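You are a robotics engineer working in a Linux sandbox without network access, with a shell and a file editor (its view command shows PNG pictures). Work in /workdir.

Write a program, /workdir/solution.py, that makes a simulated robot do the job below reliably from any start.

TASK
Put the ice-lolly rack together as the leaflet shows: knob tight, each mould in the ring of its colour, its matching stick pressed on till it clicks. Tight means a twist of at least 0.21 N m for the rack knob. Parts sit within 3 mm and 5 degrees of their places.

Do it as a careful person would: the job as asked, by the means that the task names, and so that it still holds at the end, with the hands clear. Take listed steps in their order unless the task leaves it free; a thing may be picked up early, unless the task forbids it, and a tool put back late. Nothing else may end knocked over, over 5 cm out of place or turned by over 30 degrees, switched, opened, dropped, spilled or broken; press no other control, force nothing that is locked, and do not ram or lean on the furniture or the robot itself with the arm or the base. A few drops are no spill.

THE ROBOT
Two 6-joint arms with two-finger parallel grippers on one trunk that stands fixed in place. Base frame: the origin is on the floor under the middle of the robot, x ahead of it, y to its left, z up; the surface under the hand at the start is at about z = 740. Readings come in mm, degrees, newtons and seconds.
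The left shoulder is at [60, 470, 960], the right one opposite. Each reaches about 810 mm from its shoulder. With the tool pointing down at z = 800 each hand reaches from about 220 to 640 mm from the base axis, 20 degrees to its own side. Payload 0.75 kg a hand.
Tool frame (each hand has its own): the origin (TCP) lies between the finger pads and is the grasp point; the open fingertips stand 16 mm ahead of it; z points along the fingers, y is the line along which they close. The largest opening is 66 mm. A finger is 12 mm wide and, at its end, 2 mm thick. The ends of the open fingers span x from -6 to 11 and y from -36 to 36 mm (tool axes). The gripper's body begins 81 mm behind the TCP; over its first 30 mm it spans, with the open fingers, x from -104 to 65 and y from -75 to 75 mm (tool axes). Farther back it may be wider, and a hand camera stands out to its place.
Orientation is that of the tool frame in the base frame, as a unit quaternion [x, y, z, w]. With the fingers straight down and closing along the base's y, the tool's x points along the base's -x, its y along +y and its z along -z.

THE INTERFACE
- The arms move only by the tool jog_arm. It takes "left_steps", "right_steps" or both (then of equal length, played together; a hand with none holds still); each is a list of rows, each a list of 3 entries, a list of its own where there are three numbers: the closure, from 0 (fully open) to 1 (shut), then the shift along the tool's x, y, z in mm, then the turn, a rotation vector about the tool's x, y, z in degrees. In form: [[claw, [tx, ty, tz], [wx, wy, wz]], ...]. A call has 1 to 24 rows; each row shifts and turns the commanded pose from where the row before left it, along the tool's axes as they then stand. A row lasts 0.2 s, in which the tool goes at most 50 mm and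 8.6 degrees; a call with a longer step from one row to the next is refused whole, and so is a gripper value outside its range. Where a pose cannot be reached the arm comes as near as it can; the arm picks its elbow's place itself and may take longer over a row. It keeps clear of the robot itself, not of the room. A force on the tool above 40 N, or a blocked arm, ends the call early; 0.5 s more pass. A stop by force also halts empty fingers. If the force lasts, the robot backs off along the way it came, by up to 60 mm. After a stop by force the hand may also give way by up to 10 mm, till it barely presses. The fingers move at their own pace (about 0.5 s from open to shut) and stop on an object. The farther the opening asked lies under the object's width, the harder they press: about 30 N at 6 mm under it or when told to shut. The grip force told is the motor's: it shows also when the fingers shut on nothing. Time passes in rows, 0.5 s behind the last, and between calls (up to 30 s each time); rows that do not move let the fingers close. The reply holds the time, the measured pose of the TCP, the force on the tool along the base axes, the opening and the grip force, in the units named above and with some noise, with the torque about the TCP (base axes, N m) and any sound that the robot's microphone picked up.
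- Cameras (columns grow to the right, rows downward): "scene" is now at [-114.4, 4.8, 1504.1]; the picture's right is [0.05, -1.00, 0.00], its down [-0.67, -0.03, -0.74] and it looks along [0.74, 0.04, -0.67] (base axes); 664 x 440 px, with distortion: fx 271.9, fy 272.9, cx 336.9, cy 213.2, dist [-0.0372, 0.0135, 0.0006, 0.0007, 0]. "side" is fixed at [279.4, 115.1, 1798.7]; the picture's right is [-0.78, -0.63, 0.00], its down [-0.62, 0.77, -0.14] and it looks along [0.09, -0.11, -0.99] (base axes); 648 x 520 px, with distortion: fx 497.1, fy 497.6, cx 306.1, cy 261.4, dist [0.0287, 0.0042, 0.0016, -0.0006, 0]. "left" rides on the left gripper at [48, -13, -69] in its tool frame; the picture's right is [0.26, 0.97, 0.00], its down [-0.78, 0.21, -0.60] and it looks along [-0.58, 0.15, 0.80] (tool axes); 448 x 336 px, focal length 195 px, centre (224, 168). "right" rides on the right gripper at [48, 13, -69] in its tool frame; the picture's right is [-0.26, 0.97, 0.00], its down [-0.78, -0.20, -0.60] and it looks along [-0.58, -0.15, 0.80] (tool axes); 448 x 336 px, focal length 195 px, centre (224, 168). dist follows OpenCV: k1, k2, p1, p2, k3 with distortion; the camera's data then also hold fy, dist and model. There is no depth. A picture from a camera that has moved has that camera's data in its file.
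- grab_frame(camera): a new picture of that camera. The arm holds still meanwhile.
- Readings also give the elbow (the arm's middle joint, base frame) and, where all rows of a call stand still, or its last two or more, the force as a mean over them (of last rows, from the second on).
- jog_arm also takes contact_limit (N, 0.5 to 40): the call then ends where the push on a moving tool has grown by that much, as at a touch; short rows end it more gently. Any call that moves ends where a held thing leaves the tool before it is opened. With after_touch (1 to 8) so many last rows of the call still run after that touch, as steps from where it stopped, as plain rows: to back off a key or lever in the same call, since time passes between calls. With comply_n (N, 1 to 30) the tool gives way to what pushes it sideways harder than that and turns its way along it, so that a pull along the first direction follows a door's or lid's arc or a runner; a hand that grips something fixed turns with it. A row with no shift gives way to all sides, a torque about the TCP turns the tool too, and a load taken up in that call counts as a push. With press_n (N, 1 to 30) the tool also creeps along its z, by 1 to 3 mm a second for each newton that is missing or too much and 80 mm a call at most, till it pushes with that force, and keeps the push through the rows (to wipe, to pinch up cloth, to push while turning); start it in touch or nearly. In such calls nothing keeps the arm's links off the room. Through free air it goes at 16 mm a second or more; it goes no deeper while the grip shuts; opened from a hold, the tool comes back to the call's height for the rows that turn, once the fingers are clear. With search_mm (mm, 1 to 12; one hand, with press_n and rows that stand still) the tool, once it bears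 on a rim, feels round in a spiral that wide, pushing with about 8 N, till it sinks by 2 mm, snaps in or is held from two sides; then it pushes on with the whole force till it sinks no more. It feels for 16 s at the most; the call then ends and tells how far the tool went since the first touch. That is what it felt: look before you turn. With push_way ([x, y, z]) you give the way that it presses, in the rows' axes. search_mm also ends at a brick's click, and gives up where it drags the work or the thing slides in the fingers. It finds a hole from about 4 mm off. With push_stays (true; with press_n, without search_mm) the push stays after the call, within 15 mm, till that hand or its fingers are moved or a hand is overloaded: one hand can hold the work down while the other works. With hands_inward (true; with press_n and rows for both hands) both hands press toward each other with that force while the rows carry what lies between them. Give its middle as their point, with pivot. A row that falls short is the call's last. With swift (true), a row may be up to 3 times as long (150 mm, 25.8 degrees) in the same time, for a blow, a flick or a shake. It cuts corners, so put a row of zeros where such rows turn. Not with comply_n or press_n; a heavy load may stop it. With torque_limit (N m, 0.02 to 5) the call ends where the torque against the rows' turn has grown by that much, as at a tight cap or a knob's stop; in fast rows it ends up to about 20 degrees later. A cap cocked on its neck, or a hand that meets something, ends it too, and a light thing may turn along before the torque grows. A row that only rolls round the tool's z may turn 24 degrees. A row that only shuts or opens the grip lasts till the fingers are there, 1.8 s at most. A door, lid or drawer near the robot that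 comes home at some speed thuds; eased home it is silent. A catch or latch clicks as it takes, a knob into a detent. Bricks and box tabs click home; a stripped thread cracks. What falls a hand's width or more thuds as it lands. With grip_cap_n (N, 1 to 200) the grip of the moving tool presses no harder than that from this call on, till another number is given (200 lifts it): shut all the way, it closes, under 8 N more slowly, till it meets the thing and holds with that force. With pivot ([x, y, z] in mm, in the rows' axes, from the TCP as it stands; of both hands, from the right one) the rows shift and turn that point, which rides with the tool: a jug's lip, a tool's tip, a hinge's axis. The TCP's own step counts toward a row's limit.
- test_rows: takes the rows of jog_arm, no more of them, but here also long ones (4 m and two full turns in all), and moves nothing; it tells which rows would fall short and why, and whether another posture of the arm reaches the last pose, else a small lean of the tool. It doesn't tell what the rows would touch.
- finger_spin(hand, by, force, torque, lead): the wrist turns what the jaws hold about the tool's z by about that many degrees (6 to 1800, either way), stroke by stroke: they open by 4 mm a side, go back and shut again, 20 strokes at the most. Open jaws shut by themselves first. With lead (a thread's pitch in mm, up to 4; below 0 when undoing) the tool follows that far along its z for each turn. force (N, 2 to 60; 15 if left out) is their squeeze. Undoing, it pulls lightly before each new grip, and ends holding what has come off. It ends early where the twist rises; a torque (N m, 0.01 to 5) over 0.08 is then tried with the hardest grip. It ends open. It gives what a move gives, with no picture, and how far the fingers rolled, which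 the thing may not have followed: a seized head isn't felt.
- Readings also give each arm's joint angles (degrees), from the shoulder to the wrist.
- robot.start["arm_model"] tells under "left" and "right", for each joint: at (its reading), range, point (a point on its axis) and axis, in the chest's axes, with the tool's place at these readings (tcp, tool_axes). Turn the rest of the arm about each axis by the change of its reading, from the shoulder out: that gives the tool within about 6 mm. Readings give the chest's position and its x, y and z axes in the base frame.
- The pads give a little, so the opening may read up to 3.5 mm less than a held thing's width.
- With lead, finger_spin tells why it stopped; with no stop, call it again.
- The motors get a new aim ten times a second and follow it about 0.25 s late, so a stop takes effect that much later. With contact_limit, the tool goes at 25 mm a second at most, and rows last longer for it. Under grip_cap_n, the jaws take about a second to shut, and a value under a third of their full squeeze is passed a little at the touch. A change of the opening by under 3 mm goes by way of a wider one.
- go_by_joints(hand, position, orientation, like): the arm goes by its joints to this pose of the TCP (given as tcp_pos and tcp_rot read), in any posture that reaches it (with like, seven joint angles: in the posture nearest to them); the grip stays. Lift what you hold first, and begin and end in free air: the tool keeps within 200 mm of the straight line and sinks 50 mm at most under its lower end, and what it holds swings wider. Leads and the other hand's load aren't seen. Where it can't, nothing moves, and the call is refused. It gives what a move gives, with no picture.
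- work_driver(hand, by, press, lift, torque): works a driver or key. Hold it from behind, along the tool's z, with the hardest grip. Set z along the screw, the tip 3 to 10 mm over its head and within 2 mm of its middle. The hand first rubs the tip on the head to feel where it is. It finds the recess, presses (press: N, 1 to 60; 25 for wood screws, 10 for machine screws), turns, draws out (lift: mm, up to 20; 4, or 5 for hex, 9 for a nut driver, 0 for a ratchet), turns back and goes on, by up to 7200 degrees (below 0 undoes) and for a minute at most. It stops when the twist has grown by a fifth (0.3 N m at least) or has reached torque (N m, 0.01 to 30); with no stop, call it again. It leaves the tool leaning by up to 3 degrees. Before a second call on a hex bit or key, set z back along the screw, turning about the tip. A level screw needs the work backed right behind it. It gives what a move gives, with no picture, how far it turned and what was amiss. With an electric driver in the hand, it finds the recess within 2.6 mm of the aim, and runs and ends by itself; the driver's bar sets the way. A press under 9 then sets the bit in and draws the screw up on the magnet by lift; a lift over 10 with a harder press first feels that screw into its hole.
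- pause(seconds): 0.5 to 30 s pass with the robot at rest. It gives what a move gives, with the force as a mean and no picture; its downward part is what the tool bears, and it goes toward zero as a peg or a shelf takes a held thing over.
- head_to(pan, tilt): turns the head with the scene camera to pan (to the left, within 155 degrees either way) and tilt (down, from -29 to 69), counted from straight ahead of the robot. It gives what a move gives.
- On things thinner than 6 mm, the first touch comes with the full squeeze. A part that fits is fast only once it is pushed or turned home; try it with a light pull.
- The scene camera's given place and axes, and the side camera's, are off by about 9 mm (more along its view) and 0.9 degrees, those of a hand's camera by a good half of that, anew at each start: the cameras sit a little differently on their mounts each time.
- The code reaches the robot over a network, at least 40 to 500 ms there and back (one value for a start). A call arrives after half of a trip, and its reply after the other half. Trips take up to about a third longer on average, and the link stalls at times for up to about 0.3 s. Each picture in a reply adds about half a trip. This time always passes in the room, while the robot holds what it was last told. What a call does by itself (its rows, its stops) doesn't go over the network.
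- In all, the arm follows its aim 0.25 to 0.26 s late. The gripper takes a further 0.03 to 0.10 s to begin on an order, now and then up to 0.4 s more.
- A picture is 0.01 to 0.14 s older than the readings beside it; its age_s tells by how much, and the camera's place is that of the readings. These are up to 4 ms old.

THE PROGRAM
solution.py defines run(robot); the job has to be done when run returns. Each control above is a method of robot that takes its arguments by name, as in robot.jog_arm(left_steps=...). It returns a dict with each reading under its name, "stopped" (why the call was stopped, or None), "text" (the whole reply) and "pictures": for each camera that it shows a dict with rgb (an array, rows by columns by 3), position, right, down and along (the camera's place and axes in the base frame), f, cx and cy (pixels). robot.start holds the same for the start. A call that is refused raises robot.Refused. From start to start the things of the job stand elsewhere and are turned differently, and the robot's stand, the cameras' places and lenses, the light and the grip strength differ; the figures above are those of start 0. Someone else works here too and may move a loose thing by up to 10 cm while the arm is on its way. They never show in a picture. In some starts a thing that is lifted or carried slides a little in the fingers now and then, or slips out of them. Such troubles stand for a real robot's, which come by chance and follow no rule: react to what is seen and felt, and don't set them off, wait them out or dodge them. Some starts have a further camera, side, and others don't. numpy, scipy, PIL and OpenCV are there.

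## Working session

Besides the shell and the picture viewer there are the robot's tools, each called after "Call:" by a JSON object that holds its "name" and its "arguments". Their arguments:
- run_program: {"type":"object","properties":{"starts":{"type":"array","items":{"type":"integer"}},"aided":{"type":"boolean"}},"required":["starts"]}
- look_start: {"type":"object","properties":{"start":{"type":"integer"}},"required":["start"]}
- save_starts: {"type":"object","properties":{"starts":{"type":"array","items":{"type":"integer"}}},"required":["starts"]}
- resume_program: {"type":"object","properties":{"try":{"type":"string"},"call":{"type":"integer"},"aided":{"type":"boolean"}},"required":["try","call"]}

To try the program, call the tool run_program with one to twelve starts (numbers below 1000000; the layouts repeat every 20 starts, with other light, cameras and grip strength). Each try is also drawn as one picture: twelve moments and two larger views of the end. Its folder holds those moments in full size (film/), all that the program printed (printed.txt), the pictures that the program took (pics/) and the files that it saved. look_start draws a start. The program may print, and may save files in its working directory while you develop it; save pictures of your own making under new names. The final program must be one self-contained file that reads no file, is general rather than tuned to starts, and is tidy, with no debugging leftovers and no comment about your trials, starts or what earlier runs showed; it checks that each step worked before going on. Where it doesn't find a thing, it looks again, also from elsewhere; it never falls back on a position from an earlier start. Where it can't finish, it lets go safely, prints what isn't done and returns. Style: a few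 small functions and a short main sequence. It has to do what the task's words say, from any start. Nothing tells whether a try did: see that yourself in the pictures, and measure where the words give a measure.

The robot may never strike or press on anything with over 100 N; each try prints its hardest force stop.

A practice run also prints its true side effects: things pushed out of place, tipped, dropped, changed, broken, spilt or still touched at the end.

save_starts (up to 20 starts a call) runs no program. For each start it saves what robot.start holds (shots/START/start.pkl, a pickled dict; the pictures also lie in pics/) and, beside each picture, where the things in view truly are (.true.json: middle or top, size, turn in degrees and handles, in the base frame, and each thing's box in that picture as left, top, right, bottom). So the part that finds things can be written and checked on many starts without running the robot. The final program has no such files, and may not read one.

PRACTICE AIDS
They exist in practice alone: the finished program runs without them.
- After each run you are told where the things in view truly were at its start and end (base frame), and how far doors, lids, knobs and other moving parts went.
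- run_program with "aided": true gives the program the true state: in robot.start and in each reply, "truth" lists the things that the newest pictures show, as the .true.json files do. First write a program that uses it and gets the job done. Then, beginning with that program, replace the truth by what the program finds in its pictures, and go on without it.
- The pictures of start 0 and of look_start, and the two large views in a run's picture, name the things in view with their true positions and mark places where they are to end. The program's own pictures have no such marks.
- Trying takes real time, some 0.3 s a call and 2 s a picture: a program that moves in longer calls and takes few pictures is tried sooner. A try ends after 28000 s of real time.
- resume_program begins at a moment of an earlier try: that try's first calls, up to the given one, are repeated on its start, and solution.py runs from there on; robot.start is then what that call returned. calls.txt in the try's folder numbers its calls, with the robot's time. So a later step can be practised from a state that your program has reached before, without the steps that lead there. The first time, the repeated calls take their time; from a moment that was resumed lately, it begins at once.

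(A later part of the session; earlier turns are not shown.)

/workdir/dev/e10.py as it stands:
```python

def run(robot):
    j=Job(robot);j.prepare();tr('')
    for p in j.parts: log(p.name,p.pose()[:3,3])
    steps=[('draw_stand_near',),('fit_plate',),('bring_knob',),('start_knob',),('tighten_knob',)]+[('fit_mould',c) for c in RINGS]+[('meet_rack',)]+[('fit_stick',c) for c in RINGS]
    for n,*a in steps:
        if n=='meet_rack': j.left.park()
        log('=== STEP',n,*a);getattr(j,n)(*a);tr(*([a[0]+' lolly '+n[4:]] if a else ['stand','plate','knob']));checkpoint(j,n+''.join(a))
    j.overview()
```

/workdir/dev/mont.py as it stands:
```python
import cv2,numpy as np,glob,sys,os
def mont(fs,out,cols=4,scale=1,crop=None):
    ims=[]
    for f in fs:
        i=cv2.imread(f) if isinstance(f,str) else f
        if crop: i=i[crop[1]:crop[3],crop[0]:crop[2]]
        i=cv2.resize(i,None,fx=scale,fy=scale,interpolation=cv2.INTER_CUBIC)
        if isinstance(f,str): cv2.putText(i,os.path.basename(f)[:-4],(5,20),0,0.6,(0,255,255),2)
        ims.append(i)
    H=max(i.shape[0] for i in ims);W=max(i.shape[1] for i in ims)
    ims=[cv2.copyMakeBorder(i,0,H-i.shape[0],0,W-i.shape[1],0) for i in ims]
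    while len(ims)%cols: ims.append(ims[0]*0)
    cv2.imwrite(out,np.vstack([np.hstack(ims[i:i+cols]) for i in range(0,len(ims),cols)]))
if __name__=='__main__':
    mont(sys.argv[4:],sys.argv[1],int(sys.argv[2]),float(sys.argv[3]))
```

```bash
cd /workdir/runs; sed -n '/STEP meet_rack/,/STEP fit_stick blue/p' 013_start6/log.txt | cut -c1-250;  sed -n '/STEP fit_stick yellow/,/Traceback/p' 013_start6/log.txt | cut -c1-250; grep -h "press_n" 013_start{6,10}/log.txt | cut -c1-330
```

```text
[362] === STEP meet_rack
[363] go_by_joints {'hand': 'right'} [] [284.0, -49.7, 959.5] F [-6.9, -14.3, -2.4] T [-0.14, 0.14, -0.07] w 52.0 q6 27.2 t 528.2
[364] fit plate 0.53 d[-14.3  -3.2  -1.3] at[306.9 -34.3 795.2][ 0.  -0.  -1.7];
[365] r move [282.9 -34.3 923.3] err [1.  0.8 2.2] [-0.  -0.1 -0.2] e [0.16, -0.35, -0.52, -0.03, -0.19, 0.14] F [-6.2, -17.1, -2.7] w 52.0 t 531.7
[366] fit plate 0.61 d[0.7 0.2 0.2] at[306.4 -34.5 795.2][ 0.  -0.  -1.4];
[367] r move [295.7 -53.  913.7] err [ 0.1  2.1 -0.8] [ 0.2 -0.   0.1] e [-0.24, -2.47, 0.18, 0.15, -0.13, -0.2] F [8.7, 15.8, -0.6] w 52.0 t 535.1
[368] fit plate 0.59 d[-1.  -0.4 -0.2] at[306.9 -33.3 795.2][ 0.  -0.  -0.7];
[368] TRUTH lolly stand [301.0, -28.0, 774.0] -89.0 0 {}
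[368] TRUTH lolly rack plate [301.0, -29.0, 792.0] -89.0 0 {}
[368] TRUTH plate rest [670.0, 235.0, 754.0] -92.0 0 {}
[368] TRUTH rack knob [301.0, -28.0, 814.0] 154.0 0 {}
[368] CHECKPOINT meet_rack
[368] === STEP fit_stick purple
[369] r move [297. -50. 930.] err [ 0.  -0.2 -1.1] [-0.4  0.2 -0.1] e [-0.03, -2.6, -0.54, 0.11, -0.42, -0.18] F [0.5, -0.8, -9.1] w 52.0 t 536.6
[370] go_by_joints {'hand': 'right'} [] [531.3, -225.5, 1018.6] F [-18.7, -7.8, -7.5] T [0.03, -0.24, -0.04] w 52.0 q6 -13.2 t 538.1
[371] fit purple stick 0.50 d[ 18.6 -21.5  -0.4] at[ 578.3 -224.6  852. ];
[372] r move [ 578.3 -224.6  909. ] err [ 0.7 -0.7  1.4] [0.1 0.1 0.2] e [-0.0, -0.35, 0.41, -0.11, -0.7, 0.26] F [1.9, 2.2, 5.7] w 52.0 t 540.7
[373] fit purple stick 0.62 d[ 0.7  0.5 -0.9] at[ 578.9 -224.4  852. ];
[374] r move [ 578.9 -224.4  874. ] err [ 0.1  0.3 -0. ] [ 0.1 -0.1  0.2] e [0.17, -0.33, 0.16, -0.08, -0.33, 0.36] F [3.9, 1.3, 5.9] w 52.0 t 542.5
[375] fit purple stick 0.77 d[0.3 0.  0.4] at[ 579.2 -224.4  852. ];
[376] r move [ 579.2 -224.4  853. ] err [-0.  -0.5  0.5] [-0.2 -0.3 -0.1] e [-0.03, -0.12, -0.11, 0.4, -0.1, -0.29] F [4.1, 2.1, 5.1] w 52.0 t 544.0
[377] r move [ 579.2 -224.4  839. ] err [-0.2 -0.7  0.4] [-0.1 -0.2 -0. ] e [-0.01, -0.02, -0.3, 0.38, 0.04, -0.2] F [4.4, 0.9, 4.3] w 52.0 t 545.2
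[378] r grip (0,) 11.7 32.7 [ 578.6 -224.5  837.4]
[379] r move [ 578.6 -224.5  892.4] err [-0.7 -0.4 -1.2] [-0.3  0.1  0. ] e [-0.06, -2.77, -0.97, 0.24, 0.03, -0.01] F [-1.3, -0.8, -8.0] w 11.7 t 548.6
[380] fit purple stick* 0.72 d[-0.1  0.   0.3] at[ -5.5  -0.3 -13.8][-19.7  -0.8 -53.8];
[381] r move [ 578. -224.  970.] err [-0.6 -0.3 -0.5] [-0.1  0.  -0. ] e [0.0, -2.63, -1.14, -0.05, 0.22, 0.15] F [-0.1, -0.6, -8.7] w 11.7 t 551.1
[382] r move [ 347.7 -100.1  968.3] err [-0.   1.2 -0.6] [ 0.2 -0.1  0.2] e [0.08, -2.24, -0.14, -0.1, 0.24, 0.23] F [10.2, 12.9, 0.3] w 11.7 t 554.6
[383] fit purple stick* 0.80 d[ 0.  -0.1  0.1] at[ -5.5  -0.3 -13.8][-19.6  -0.6 -53.8]; plate 0.42 d[0.6 0.9 0.8] at[300.1 -30.7 795.2][ 0.  -0.   0.8];
[384] r move [ 347.7 -100.   928.3] err [-0.8  0.1  2.1] [ 0.   0.3 -0.1] e [-0.11, 0.02, 0.13, -0.44, -0.5, 0.32] F [1.9, 2.9, 5.8] w 11.7 t 556.3
[385] fit purple stick* 0.80 d[-0.1 -0.1  0. ] at[ -5.5  -0.3 -13.8][-19.5  -0.6 -53.9]; purple mould 0.38 d[-7.3 -3.7 -0. ] at[ 347.4 -100.6  834.2]; plate 0.48 d[ 0.  -0.2  0. ] at[307.1 -27.7 795.2][ 0.  -0.   0.5];
[386] r move [ 347.  -100.7  893.3] err [ 0.5  0.7 -0.1] [ 0.1 -0.2 -0.2] e [0.04, -0.19, 0.08, 0.1, -0.05, -0.23] F [1.3, 1.1, 5.8] w 11.7 t 558.4
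[387] fit purple stick* 0.73 d[0. 0. 0.] at[ -5.5  -0.3 -13.9][-19.4  -0.5 -53.9]; plate 0.53 d[ 0.1 -0.1 -0.4] at[307.1 -27.7 795.2][ 0.  -0.   0.5];
[388] r move [ 346.9 -100.8  886.3] err [-0.6 -0.   0.1] [-0.1 -0.  -0.1] e [-0.22, -0.07, -0.02, 0.41, -0.19, -0.39] F [1.3, 3.3, 6.1] w 11.7 t 559.8
[389] r move [ 346.9 -100.8  880.3] err [-0.6  0.1  0.4] [-0.  -0.  -0.1] e [-0.13, -0.03, -0.03, 0.28, -0.25, -0.43] F [1.6, 2.7, 5.6] w 11.7 t 560.8
[390] fit purple stick* 0.70 d[ 0. -0.  0.] at[ -5.5  -0.3 -13.9][-19.3  -0.5 -53.9]; plate 0.57 d[ 0.2 -0.1  0. ] at[307.1 -27.7 795.2][ 0.  -0.   0.5];
[391] r move [ 346.9 -100.8  874.3] err [-1.1  0.1  0.4] [-0.   0.  -0.1] e [-0.27, 0.05, -0.1, 0.36, -0.28, -0.5] F [1.8, 2.1, 6.4] w 11.7 t 562.1
[392] r move [ 346.9 -100.8  868.3] err [-0.   0.6 -0.3] [ 0.1 -0.  -0.2] e [-0.24, -0.12, 0.05, 0.07, -0.18, -0.54] F [0.9, 3.9, 6.4] w 11.7 t 563.1
[393] r move [ 346.9 -100.8  868.3] err [-0.9  0.4 -0.5] [-0.   0.2 -0.1] e [-0.12, -1.17, -0.39, 0.2, -0.19, -0.43] F [2.1, 3.8, -0.6] w 11.7 t 564.0
[394] r move [ 346.9 -100.8  868.3] err [-0.7  1.4 -0.3] [0.3 0.  0.4] e [-0.07, -1.13, -0.5, -0.3, 0.15, 0.4] F [-0.5, 1.1, -1.9] w 11.7 t 564.9
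[395] fit purple stick* 0.59 d[ 0.  0. -0.] at[ -5.5  -0.3 -13.8][-19.3  -0.5 -54. ]; plate 0.56 d[-0.1 -0.1 -0.2] at[307.1 -27.7 795.2][ 0.  -0.   0.4];
[396] jog_arm {'press_n': 10} [] [345.4, -100.0, 860.7] F [0.2, 1.2, 13.6] T [-0.41, 0.28, -0.05] w 11.7 q6 23.7 t 567.8
[397] jog_arm {'press_n': 15} ['heard: snap'] [346.9, -99.1, 854.2] F [-0.1, 0.0, 17.5] T [-0.21, 0.1, 0.02] w 11.7 q6 24.5 t 570.4
[398] jog_arm {'press_n': 20} [] [347.4, -98.6, 854.1] F [-1.5, -3.4, 22.9] T [-0.31, 0.08, -0.05] w 11.7 q6 24.6 t 573.0
[399] jog_arm {'press_n': 25} [] [348.1, -98.2, 853.9] F [-4.2, -9.1, 29.8] T [-0.54, 0.17, -0.01] w 11.7 q6 24.8 t 575.7
[400] jog_arm {'press_n': 30} ['stops so far: 1, the hardest at 47 N', 'stopped in row 4 (right hand): the force on the tool passed its limit at 47 N (the readings are from after the stop); the commanded pose is now the measured one'] [348.0, -97.9, 
[401] jog_arm {} ['stops so far: 1, the hardest at 47 N'] [348.1, -97.8, 854.3] F [-3.2, -3.8, -4.5] T [-0.16, 0.07, 0.06] w 11.7 q6 24.7 t 578.0
[401] bear 0 [352.3 -91.3 854.6] F [-3.2, -3.8, -4.5]
[402] jog_arm {} ['stops so far: 1, the hardest at 47 N'] [348.1, -96.8, 855.5] F [-2.7, -2.2, -3.4] T [-0.3, 0.1, -0.01] w 51.7 q6 24.4 t 579.0
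[402] r grip (52.0,) 51.7 0.1 [352.3 -90.4 855.8]
[403] jog_arm {} ['stops so far: 1, the hardest at 47 N'] [348.8, -95.5, 906.8] F [-1.0, -0.9, -9.8] T [0.19, -0.21, 0.04] w 51.7 q6 22.2 t 580.7
[403] r move [352.3 -90.4 900.8] err [1.3 0.7 6.9] [ 1.  -0.4 -0.2] e [0.14, -1.33, -0.9, 0.0, 0.36, -0.19] F [-1.0, -0.9, -9.8] w 51.7 t 580.7
[404] fit purple stick 0.30 d[-3.   3.6  0.6] at[345.5 -98.8 878.2]; plate 0.45 d[0.  0.8 0.6] at[308.5 -28.6 795.2][ 0.  -0.   0.2];
[404] TRUTH purple lolly stick [344.0, -94.0, 826.0] 175.0 0 {}
[404] CHECKPOINT fit_stickpurple
[404] === STEP fit_stick blue
[510] === STEP fit_stick yellow
[511] jog_arm {} ['stops so far: 2, the hardest at 56 N'] [351.2, 53.1, 865.9] F [-0.5, -2.4, -8.4] T [0.21, -0.16, 0.07] w 51.5 q6 33.2 t 706.1
[511] r move [361.3  59.6 930. ] err [ -4.8  -2.3 -62.1] [ 0.3  0.2 -0.1] e [-0.25, -5.99, -8.01, 2.0, 10.16, -3.3] F [-0.5, -2.4, -8.4] w 51.5 t 706.1
[512] go_by_joints {'hand': 'right'} ['stops so far: 2, the hardest at 56 N'] [534.7, -158.6, 993.3] F [-1.2, -0.6, -8.5] T [0.03, -0.25, -0.08] w 51.5 q6 -5.2 t 707.7
[513] fit yellow stick 0.28 d[ 17.8 -25.5  -0.1] at[ 583.7 -166.3  852. ];
[514] go_by_joints {'hand': 'right'} ['stops so far: 2, the hardest at 56 N'] [519.3, -170.8, 1060.7] F [-2.1, 0.3, -7.8] T [0.06, -0.22, -0.05] w 51.5 q6 -5.2 t 709.0
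[515] fit yellow stick 0.32 d[ 14.4 -33.2  -0. ] at[ 580.4 -174.1  852. ];
[516] go_by_joints {'hand': 'left'} ['stops so far: 2, the hardest at 56 N'] [324.8, 416.8, 1001.9] F [5.5, -1.6, 1.2] T [0.07, 0.06, 0.02] w 52.5 q6 9.8 t 710.4
[517] go_by_joints {'hand': 'right'} ['stops so far: 2, the hardest at 56 N'] [324.4, -413.0, 996.8] F [12.3, 2.6, 3.5] T [0.01, 0.26, 0.02] w 51.5 q6 13.2 t 712.6
[518] head_to {'pan': 0, 'tilt': 50} ['stops so far: 2, the hardest at 56 N'] [324.4, 416.7, 1001.8] F [4.3, -1.3, 0.5] T [0.02, 0.02, 0.02] w 52.5 q6 9.8 t 713.7
[520] go_by_joints {'hand': 'right'} ['stops so far: 2, the hardest at 56 N'] [529.0, -165.8, 1038.4] F [-21.4, -12.7, -8.7] T [-0.09, -0.05, -0.03] w 51.5 q6 -5.0 t 716.8
[521] fit yellow stick 0.26 d[ 18.3 -26.2  -0.3] at[ 584.1 -166.6  852. ];
[521] Traceback (most recent call last):
[396] jog_arm {'press_n': 10} [] [345.4, -100.0, 860.7] F [0.2, 1.2, 13.6] T [-0.41, 0.28, -0.05] w 11.7 q6 23.7 t 567.8
[397] jog_arm {'press_n': 15} ['heard: snap'] [346.9, -99.1, 854.2] F [-0.1, 0.0, 17.5] T [-0.21, 0.1, 0.02] w 11.7 q6 24.5 t 570.4
[398] jog_arm {'press_n': 20} [] [347.4, -98.6, 854.1] F [-1.5, -3.4, 22.9] T [-0.31, 0.08, -0.05] w 11.7 q6 24.6 t 573.0
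[399] jog_arm {'press_n': 25} [] [348.1, -98.2, 853.9] F [-4.2, -9.1, 29.8] T [-0.54, 0.17, -0.01] w 11.7 q6 24.8 t 575.7
[400] jog_arm {'press_n': 30} ['stops so far: 1, the hardest at 47 N', 'stopped in row 4 (right hand): the force on the tool passed its limit at 47 N (the readings are from after the stop); the commanded pose is now the measured one'] [348.0, -97.9, 854.1] F [-1.6, 0.3, 5.4] T [0.0, 0.07, -0.05] w 11.7 q6 25.2 t 577.0
[458] jog_arm {'press_n': 10} ['stops so far: 1, the hardest at 47 N'] [345.8, -30.8, 859.6] F [2.0, 0.7, 10.6] T [-0.44, 0.26, -0.06] w 11.7 q6 28.3 t 635.4
[459] jog_arm {'press_n': 15} ['heard: snap', 'stops so far: 1, the hardest at 47 N'] [347.8, -30.1, 854.2] F [0.3, -1.9, 18.5] T [-0.26, 0.06, 0.04] w 11.7 q6 28.8 t 638.0
[460] jog_arm {'press_n': 20} ['stops so far: 1, the hardest at 47 N'] [348.5, -29.8, 854.1] F [-1.1, -5.1, 23.5] T [-0.48, 0.24, 0.0] w 11.7 q6 28.9 t 640.7
[461] jog_arm {'press_n': 25} ['stops so far: 1, the hardest at 47 N'] [349.3, -29.0, 854.0] F [-2.2, -8.4, 27.3] T [-0.65, 0.2, -0.01] w 11.7 q6 29.2 t 643.3
[462] jog_arm {'press_n': 30} ['stops so far: 1, the hardest at 47 N'] [350.2, -28.2, 853.7] F [-4.0, -12.3, 36.2] T [-0.9, 0.39, -0.07] w 11.7 q6 29.4 t 645.9
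[502] jog_arm {'press_n': 10} ['stops so far: 2, the hardest at 56 N'] [348.0, 37.4, 859.9] F [2.7, 0.2, 13.9] T [-0.7, 0.16, -0.09] w 11.7 q6 30.0 t 688.6
[503] jog_arm {'press_n': 15} ['stops so far: 2, the hardest at 56 N'] [348.5, 40.8, 854.7] F [2.6, 2.8, 18.8] T [-0.75, 0.26, -0.09] w 11.7 q6 30.5 t 691.2
[504] jog_arm {'press_n': 20} ['heard: snap', 'stops so far: 2, the hardest at 56 N'] [350.3, 41.3, 853.9] F [0.7, -3.8, 24.9] T [-0.99, 0.16, -0.09] w 12.0 q6 30.5 t 693.9
[505] jog_arm {'press_n': 25} ['stops so far: 2, the hardest at 56 N'] [351.2, 42.4, 853.7] F [1.1, -3.7, 28.8] T [-1.06, 0.21, -0.06] w 12.0 q6 30.5 t 696.5
[506] jog_arm {'press_n': 30} ['stops so far: 2, the hardest at 56 N'] [356.0, 45.1, 852.9] F [4.3, -3.3, 31.9] T [-0.95, 0.13, -0.09] w 11.7 q6 30.9 t 699.1
[376] jog_arm {'press_n': 10} ['stops so far: 1, the hardest at 40 N'] [355.7, -103.5, 857.9] F [2.2, 2.2, 10.4] T [-0.28, 0.24, -0.07] w 11.7 q6 15.5 t 509.9
[377] jog_arm {'press_n': 15} ['heard: snap', 'stops so far: 1, the hardest at 40 N'] [357.7, -101.0, 853.1] F [2.6, 1.7, 20.9] T [-0.33, 0.22, -0.01] w 11.7 q6 15.9 t 512.5
[378] jog_arm {'press_n': 20} ['stops so far: 1, the hardest at 40 N'] [358.9, -100.3, 852.3] F [0.6, -1.7, 26.5] T [-0.36, 0.21, -0.02] w 11.7 q6 16.2 t 515.1
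[379] jog_arm {'press_n': 25} ['stops so far: 1, the hardest at 40 N'] [360.2, -99.5, 852.2] F [-3.1, -4.6, 31.1] T [-0.41, 0.27, -0.04] w 11.7 q6 16.5 t 517.7
[380] jog_arm {'press_n': 30} ['stops so far: 1, the hardest at 40 N'] [362.1, -98.0, 852.1] F [-3.7, -6.6, 37.7] T [-0.5, 0.36, -0.12] w 11.7 q6 16.9 t 520.2
[412] jog_arm {'press_n': 10} ['stops so far: 2, the hardest at 40 N'] [362.9, -36.8, 860.6] F [2.1, 1.8, 13.6] T [-0.32, 0.28, -0.06] w 11.7 q6 20.6 t 555.8
[413] jog_arm {'press_n': 15} ['stops so far: 2, the hardest at 40 N'] [364.7, -35.6, 859.5] F [2.5, 3.5, 17.2] T [-0.31, 0.29, -0.04] w 11.7 q6 20.8 t 558.4
[414] jog_arm {'press_n': 20} ['stops so far: 2, the hardest at 40 N'] [367.2, -33.8, 858.2] F [1.4, -0.1, 24.3] T [-0.25, 0.24, -0.07] w 11.7 q6 21.2 t 560.9
[415] jog_arm {'press_n': 25} ['stops so far: 2, the hardest at 40 N'] [369.6, -31.9, 856.1] F [-0.4, -3.9, 30.1] T [-0.25, 0.4, -0.07] w 11.7 q6 21.8 t 563.6
[416] jog_arm {'press_n': 30} ['stops so far: 2, the hardest at 40 N'] [372.4, -28.8, 853.8] F [1.7, -1.6, 35.9] T [-0.25, 0.35, -0.07] w 11.7 q6 22.4 t 566.1
[448] jog_arm {'press_n': 10} ['stops so far: 3, the hardest at 40 N'] [369.3, 32.8, 857.5] F [3.4, 6.3, 11.4] T [-0.25, 0.25, -0.03] w 11.7 q6 22.9 t 601.6
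[449] jog_arm {'press_n': 15} ['stops so far: 3, the hardest at 40 N'] [371.4, 34.6, 854.2] F [1.0, 3.4, 17.4] T [-0.49, 0.26, -0.05] w 11.7 q6 23.0 t 604.2
[450] jog_arm {'press_n': 20} ['stops so far: 3, the hardest at 40 N'] [374.0, 35.4, 852.3] F [2.1, 3.4, 23.0] T [-0.6, 0.28, -0.05] w 11.7 q6 23.2 t 606.7
[451] jog_arm {'press_n': 25} ['heard: snap', 'stops so far: 3, the hardest at 40 N'] [379.6, 36.1, 850.4] F [2.7, 1.1, 27.4] T [-0.47, 0.24, -0.07] w 11.7 q6 23.6 t 609.4
[452] jog_arm {'press_n': 30} ['stops so far: 3, the hardest at 40 N'] [386.7, 39.8, 843.9] F [9.8, 8.6, 31.1] T [-0.3, 0.36, -0.07] w 11.7 q6 24.7 t 612.0
```

```bash
cd /workdir/runs/013_start6; python3 ../../dev/mont.py ../../v/a.png 2 1 o513_0.jpg o375_0.jpg o385_0.jpg o404_0.jpg
```

```text
(no output)
```

View /workdir/v/a.png

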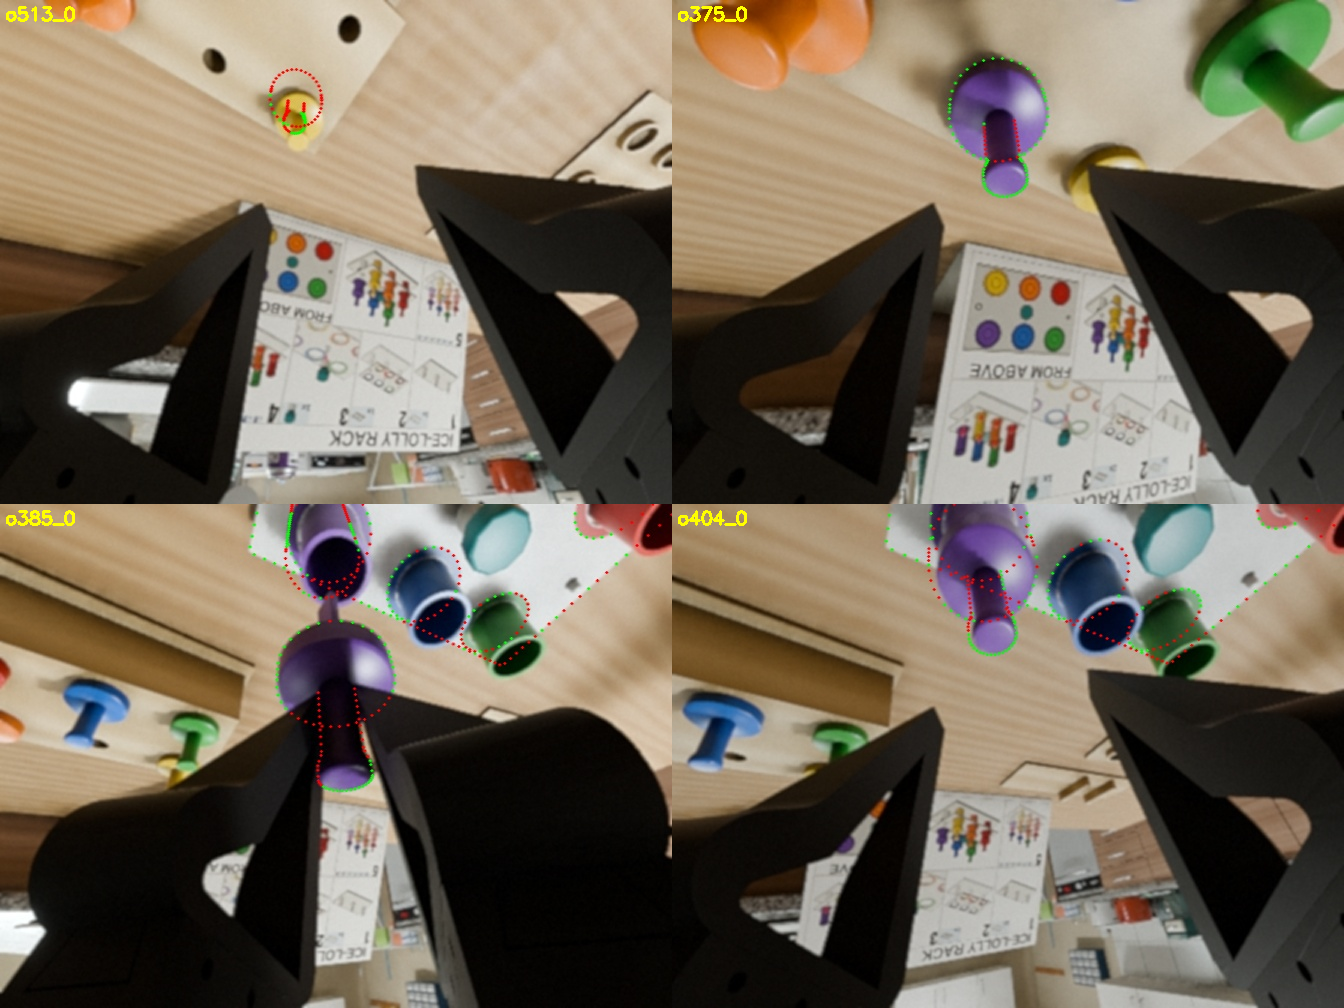

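```bash
cd /workdir/dev; ls -la; wc -l p*.py e10.py dbg.py; cat mk.sh; ls ../runs
```

```text
total 240
drwxr-xr-x 2 agent agent  4096 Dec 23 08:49 .
drwxr-xr-x 8 agent agent  4096 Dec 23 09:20 ..
-rw-r--r-- 1 agent agent  1442 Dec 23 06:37 col.py
-rw-r--r-- 1 agent agent  4818 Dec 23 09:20 dbg.py
-rw-r--r-- 1 agent agent  1508 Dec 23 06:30 e1.py
-rw-r--r-- 1 agent agent   502 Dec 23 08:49 e10.py
-rw-r--r-- 1 agent agent  1349 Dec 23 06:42 e2.py
-rw-r--r-- 1 agent agent  2864 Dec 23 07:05 e3.py
-rw-r--r-- 1 agent agent  1414 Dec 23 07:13 e4.py
-rw-r--r-- 1 agent agent   826 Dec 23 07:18 e5.py
-rw-r--r-- 1 agent agent  4934 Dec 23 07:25 e6.py
-rw-r--r-- 1 agent agent   751 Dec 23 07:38 e7.py
-rw-r--r-- 1 agent agent   738 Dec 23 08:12 e8.py
-rw-r--r-- 1 agent agent  1912 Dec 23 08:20 e9.py
-rw-r--r-- 1 agent agent   554 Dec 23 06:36 g1.py
-rw-r--r-- 1 agent agent  1370 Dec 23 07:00 g10.py
-rw-r--r-- 1 agent agent  1465 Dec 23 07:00 g11.py
-rw-r--r-- 1 agent agent  2884 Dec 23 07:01 g12.py
-rw-r--r-- 1 agent agent   465 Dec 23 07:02 g13.py
-rw-r--r-- 1 agent agent   647 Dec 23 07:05 g14.py
-rw-r--r-- 1 agent agent   537 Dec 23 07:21 g15.py
-rw-r--r-- 1 agent agent  1046 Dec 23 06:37 g2.py
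-rw-r--r-- 1 agent agent   621 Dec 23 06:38 g3.py
-rw-r--r-- 1 agent agent  3134 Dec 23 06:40 g4.py
-rw-r--r-- 1 agent agent   818 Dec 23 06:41 g5.py
-rw-r--r-- 1 agent agent   314 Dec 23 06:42 g6.py
-rw-r--r-- 1 agent agent  1080 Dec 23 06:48 g7.py
-rw-r--r-- 1 agent agent   646 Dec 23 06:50 g8.py
-rw-r--r-- 1 agent agent   381 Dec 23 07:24 h1.py
-rw-r--r-- 1 agent agent  1008 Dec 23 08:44 h2.py
-rw-r--r-- 1 agent agent   537 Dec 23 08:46 h3.py
-rw-r--r-- 1 agent agent   621 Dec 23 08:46 h4.py
-rw-r--r-- 1 agent agent  1295 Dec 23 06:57 k1.py
-rw-r--r-- 1 agent agent  1470 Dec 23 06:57 k2.py
-rw-r--r-- 1 agent agent  1448 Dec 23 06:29 kin.py
-rw-r--r-- 1 agent agent   804 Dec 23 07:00 lib.py
-rw-r--r-- 1 agent agent  3868 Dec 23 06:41 meas.py
-rwxr-xr-x 1 agent agent   152 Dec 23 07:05 mk.sh
-rw-r--r-- 1 agent agent   784 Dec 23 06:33 mont.py
-rw-r--r-- 1 agent agent  1586 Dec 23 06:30 mot0.py
-rw-r--r-- 1 agent agent  2073 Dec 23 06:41 mounts.pkl
-rw-r--r-- 1 agent agent  7776 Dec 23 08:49 old_p5.txt
-rw-r--r-- 1 agent agent  5966 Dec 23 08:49 old_p6.txt
-rw-r--r-- 1 agent agent  3055 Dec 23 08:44 p1_geometry.py
-rw-r--r-- 1 agent agent  3529 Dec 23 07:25 p2_shapes.py
-rw-r--r-- 1 agent agent  4696 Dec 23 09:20 p3_vision.py
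-rw-r--r-- 1 agent agent  3530 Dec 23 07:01 p4_belief.py
-rw-r--r-- 1 agent agent  9726 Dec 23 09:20 p5_arm.py
-rw-r--r-- 1 agent agent 10682 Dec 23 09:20 p6_task.py
-rw-r--r-- 1 agent agent  2740 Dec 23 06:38 plateposes.pkl
-rw-r--r-- 1 agent agent  1150 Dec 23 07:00 standposes.pkl
   94 p1_geometry.py
   66 p2_shapes.py
   87 p3_vision.py
   81 p4_belief.py
  199 p5_arm.py
  243 p6_task.py
    9 e10.py
   85 dbg.py
  864 total
#!/bin/bash
cd /workdir/dev; cat p[0-9]_*.py "$@" > ../solution.py; python3 -m py_compile ../solution.py && wc -l ../solution.py; rm -rf ../__pycache__
002_start0
003_start0
004_start0
004_start12
004_start8
005_start0
006_start0
007_start0
008_start0
008_start10
008_start6
009_start0
010_start0
011_start0
011_start27
012_start0
012_start10
012_start6
013_start0
013_start10
013_start6
```

```bash
cd /workdir/dev; cat p1_geometry.py p2_shapes.py p3_vision.py
```

```text
"""Assembles the ice-lolly rack: plate, knob, six moulds, six sticks.

Lengths are in mm and angles in degrees. Poses are 4x4 matrices in the base frame.
The arms' readings are some degrees off, so the hand cameras fit the parts' outlines
and one Kalman filter keeps the parts' poses and the arms' errors together.
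"""
from itertools import product

import cv2
import numpy as np
from numpy.linalg import inv, norm
from scipy.ndimage import gaussian_filter1d, maximum_filter1d, minimum_filter1d
from scipy.spatial.transform import Rotation


class Trouble(Exception):
    """A step did not work."""


# ---------------------------------------------------------------- geometry

HAND_LENGTH, FOREARM = 199.7, 300.0
UPPER_ARM = np.array([60.0, 0.0, 300.0])
WRIST_TO_TOOL = np.array([[0.0, 0, 1], [0, 1, 0], [-1, 0, 0]])
UP = np.array([0.0, 0.0, 1.0])


def turn(x=0.0, y=0.0, z=0.0):
    return cv2.Rodrigues(np.radians([x, y, z]))[0]


def turn_of(rotation):
    return Rotation.from_matrix(rotation).as_rotvec(degrees=True)


def pose(position=(0, 0, 0), rotation=np.eye(3)):
    matrix = np.eye(4)
    matrix[:3, :3], matrix[:3, 3] = rotation, position
    return matrix


def nudge(six):
    return pose(six[:3], turn(*six[3:]))


def apply(matrix, points):
    return np.asarray(points, float) @ matrix[:3, :3].T + matrix[:3, 3]


def raised(matrix, height):
    return pose(height * UP) @ matrix


def yaw_of(matrix):
    return np.degrees(np.arctan2(matrix[1, 0], matrix[0, 0]))


def aimed(position, yaw, lean):
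    """A tool pose with the fingers down, leaning toward the direction yaw."""
    return pose(position, turn(z=yaw) @ turn(y=180 - lean))


def shoulder(side):
    return np.array([60.0, 470.0 * side, 960.0])


def forward(side, q):
    rotation = turn(z=-side * q[0]) @ turn(y=q[1])
    position = shoulder(side) + rotation @ UPPER_ARM
    rotation = rotation @ turn(y=q[2] - 90)
    position = position + FOREARM * rotation[:, 0]
    rotation = rotation @ turn(x=-side * q[3]) @ turn(y=q[4]) @ turn(x=-side * q[5])
    return pose(position + HAND_LENGTH * rotation[:, 0], rotation @ WRIST_TO_TOOL)


def wrist_of(side, tool):
    return tool[:3, 3] - HAND_LENGTH * tool[:3, 2] - shoulder(side)


def inverse(side, tool):
    wrist = wrist_of(side, tool)
    span, upper = norm(wrist), norm(UPPER_ARM)
    if span >= upper + FOREARM:
        raise Trouble('a pose is out of reach')
    crank = np.arctan2(UPPER_ARM[0], UPPER_ARM[2])
    swing = np.arctan2(wrist[1], wrist[0])
    lift = np.arctan2(norm(wrist[:2]), wrist[2]) - crank
    lift -= np.arccos((upper ** 2 + span ** 2 - FOREARM ** 2) / (2 * upper * span))
    elbow = np.pi + crank - np.arccos((upper ** 2 + FOREARM ** 2 - span ** 2) / (2 * upper * FOREARM))
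    swing, lift, elbow = np.degrees([swing, lift, elbow])
    rest = (turn(z=swing) @ turn(y=lift + elbow - 90)).T @ tool[:3, :3] @ WRIST_TO_TOOL.T
    roll, pitch, spin = Rotation.from_matrix(rest).as_euler('XYX', degrees=True)
    return np.array([-side * swing, lift, elbow, -side * roll, pitch, -side * spin])


# ---------------------------------------------------------------- outlines
# An outline is an array (n, 3, 3): for each point its place, the edge's direction
# and the direction out of the part, all in the part's own frame.

def edge(start, end, outward, count):
    start, end = np.array(start, float), np.array(end, float)
    places = start + (np.arange(count)[:, None] + 0.5) / count * (end - start)
    return np.stack(np.broadcast_arrays(places, (end - start) / norm(end - start), outward), 1)


def hoop(centre, radius, count, outward=(1, 0)):
    angle = np.linspace(0, 2 * np.pi, count, endpoint=False)
    radial = np.c_[np.cos(angle), np.sin(angle), np.zeros(count)]
    return np.stack([centre + radius * radial, np.cross(UP, radial), outward[0] * radial + outward[1] * UP], 1)


def rectangle(x, y):
    return np.concatenate([edge((s * x, -y, 0), (s * x, y, 0), (s, 0, 0), 36) for s in (1, -1)]
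                          + [edge((-x, s * y, 0), (x, s * y, 0), (0, s, 0), 24) for s in (1, -1)])


def lathe(profile, eye):
    """The silhouette of a round part; profile lists (radius, height) from the top down."""
    profile = np.array(profile, float)
    steps = np.diff(profile, axis=0)
    normals = np.c_[-steps[:, 1], steps[:, 0]] / norm(steps, axis=1)[:, None]
    parts = []
    for (radius, height), above, below in zip(profile[1:], normals, normals[1:]):
        if above[0] * below[1] - above[1] * below[0] < -0.3:
            rim = hoop(height * UP, radius, 36, (above + below) / norm(above + below))
            sight, radial = eye - rim[:, 0], np.cross(rim[:, 1], UP)
            facing = [(sight * (n[0] * radial + n[1] * UP)).sum(1) for n in (above, below)]
            parts.append(rim[facing[0] * facing[1] < 0])
    for top, bottom, normal in zip(profile, profile[1:], normals):
        cosine = (top[0] - normal[1] * (eye[2] - top[1]) / max(normal[0], 1e-6)) / max(norm(eye[:2]), 1e-6)
        if normal[0] > 0.8 and abs(cosine) < 1:
            for angle in np.arctan2(eye[1], eye[0]) + np.array([1, -1]) * np.arccos(cosine):
                radial = np.array([np.cos(angle), np.sin(angle), 0])
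                ends = [radius * radial + height * UP for radius, height in (top, bottom)]
                parts.append(edge(*ends, radial, int(top[1] - bottom[1]) // 3 + 1))
    return np.concatenate(parts)


def fingers(width):
    """The edges of both fingers that the hand's own camera sees, in the tool frame."""
    parts = []
    for s in (1, -1):
        near, far = np.array([8.09, s * (width / 2 + 0.51), 16]), np.array([-2.09, s * (width / 2 + 0.35), 16])
        back, face = np.array([0.197, s * 0.455, -1]), np.array([-0.344, s * 0.09, -1])
        parts += [edge(near + 1.5 * back, near + 26 * back, (1, 0, 0.2), 20),
                  edge(0.8 * near + 0.2 * far, 0.2 * near + 0.8 * far, (0, -s, 0.3), 8),
                  edge(far + 2 * face, far + 45 * face, (-0.6, -s * 0.8, 0), 20)]
    return np.concatenate(parts)


# Heights count from the table; a round part's origin is the middle of its top.
TABLE = 740.0
RINGS = {'purple': (42, -66), 'blue': (42, 0), 'green': (42, 66),
         'yellow': (-42, -66), 'orange': (-42, 0), 'red': (-42, 66)}
STAND = rectangle(70, 105)
PLATE = np.concatenate([rectangle(66, 105)] + [hoop((*ring, 0), 22.8, 30, (-1, 0)) for ring in RINGS.values()])
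KNOB = [(0, 0), (13.4, 0), (13.4, -16), (0, -16)]
MOULD = [(0, 0), (17, 0), (14, -82), (0, -82)]
STICK = [(0, 0), (7.5, 0), (7.5, -4), (6.2, -8), (6.2, -35), (20, -35), (20, -43), (0, -43)]


# ---------------------------------------------------------------- vision

# hue, half the hue's range, least saturation
HUES = {'red': (4, 13.5, 0.5), 'orange': (25.5, 7.5, 0.7), 'yellow': (46, 12, 0.6), 'green': (106, 44, 0.28),
        'teal': (162, 36, 0.28), 'blue': (218, 28, 0.18), 'purple': (300, 50, 0.24)}


def ramp(value, width):
    return np.clip(0.5 + value / width, 0, 1)


def likeness(rgb, colour):
    """How well each pixel fits a colour, from 0 to 1."""
    hue, saturation, value = np.moveaxis(cv2.cvtColor(rgb, cv2.COLOR_RGB2HSV), -1, 0)
    if colour == 'black':
        return ramp(85 - value, 40)
    if colour == 'white':
        return ramp(0.22 - saturation, 0.14) * ramp(value - 75, 30)
    middle, spread, least = HUES[colour]
    away = np.abs((hue - middle + 180) % 360 - 180)
    return ramp(spread - away, spread / 2) * ramp(saturation - least, 0.16) * ramp(value - 20, 15)


def sample(image, pixels):
    flat = pixels.reshape(len(pixels), -1, 2).astype(np.float32)
    return cv2.remap(image, flat, None, cv2.INTER_LINEAR).reshape(pixels.shape[:-1] + image.shape[2:])


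def grid(span, step):
    x, y = np.meshgrid(*[step * np.arange(-round(s / step), round(s / step) + 1.0) for s in np.broadcast_to(span, 2)])
    return np.c_[x.ravel(), y.ravel(), np.zeros(x.size)]


class Picture:
    def __init__(self, data):
        self.data = data
        self.rgb = cv2.GaussianBlur(np.asarray(data['rgb'], np.float32), (0, 0), 0.5)
        self.camera = pose(data['position'], np.c_[data['right'], data['down'], data['along']])

    def project(self, points):
        """Pixels of points given in the camera's frame."""
        data = self.data
        flat = points[..., :2] / np.maximum(points[..., 2:], 5)
        if 'dist' in data:
            square = (flat ** 2).sum(-1, keepdims=True)
            flat = flat * (1 + data['dist'][0] * square + data['dist'][1] * square ** 2)
        return flat * (data['f'], data.get('fy', data['f'])) + (data['cx'] - 0.5, data['cy'] - 0.5)

    def seek(self, place, part, span, swing=0):
        """The shift and turn in a part's own plane at which its outline fits best, and that fit."""
        like, shifts, best = likeness(self.rgb, part.colour), grid(15, 3), (np.zeros(6), -1.0)
        for cell, yaw in product(grid(span, 33), range(-swing, swing + 1, 3)):
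            outline = part.outline(place @ pose(cell))
            outline = outline[::len(outline) // 100 + 1] @ turn(z=yaw).T
            deep, inside, outside = [
                sample(like, self.project(apply(place, cell + shifts[:, None] + outline[:, 0] + depth * outline[:, 2])))
                for depth in (-6, -2.5, 4)]
            fit = ((deep + inside) / 2 * (1 - outside)).mean(1)
            if fit.max() > best[1]:
                best = (np.r_[cell + shifts[fit.argmax()], 0, 0, yaw], fit.max())
        return best

    def edges(self, place, outline, colour, reach):
        """For each outline point: the edge found near it, its normal, if it was found, if it is in view."""
        pixel, ahead, beyond = (self.project(apply(place, outline[:, 0] + step))
                                for step in (0, 0.1 * outline[:, 1], 0.1 * outline[:, 2]))
        along = (ahead - pixel) / (norm(ahead - pixel, axis=1, keepdims=True) + 1e-9)
        normal = along[:, ::-1] * (-1, 1)
        normal *= np.sign(((beyond - pixel) * normal).sum(1, keepdims=True))
        offsets = np.arange(-reach - 6, reach + 6.1, 0.5)
        line = pixel[:, None] + offsets[:, None] * normal[:, None]
        rgb = sum(sample(self.rgb, line + k * along[:, None]) for k in (-1, 0, 1)) / 3
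        slope = norm(gaussian_filter1d(rgb, 1.2, axis=1, order=1), axis=2)
        like, bright = likeness(rgb, colour), rgb.max(2)
        inside = np.roll(maximum_filter1d(like, 9, axis=1), 7, 1)
        outside = np.roll(minimum_filter1d(like, 3, axis=1), -4, 1)
        clear = (np.roll(maximum_filter1d(bright, 5, axis=1), -6, 1) > 50) | (colour == 'black')
        peak = (slope >= np.roll(slope, 1, 1)) & (slope > np.roll(slope, -1, 1)) & (np.abs(offsets) <= reach)
        score = slope * (peak & clear & (inside - outside > 0.3)) * np.exp(-(offsets / reach) ** 2)
        rows, best = np.arange(len(pixel)), np.clip(score.argmax(1), 1, len(offsets) - 2)
        before, at, after = (slope[rows, best + k] for k in (-1, 0, 1))
        offset = offsets[best] + 0.25 * (before - after) / np.minimum(before - 2 * at + after, -1e-6)
        framed = (np.abs(pixel / self.rgb.shape[1::-1] - 0.5) < 0.485).all(1)
        found = framed & (score[rows, best] > 2)
        return pixel + offset[:, None] * normal, normal, found, found | framed & clear[:, len(offsets) // 2]
```

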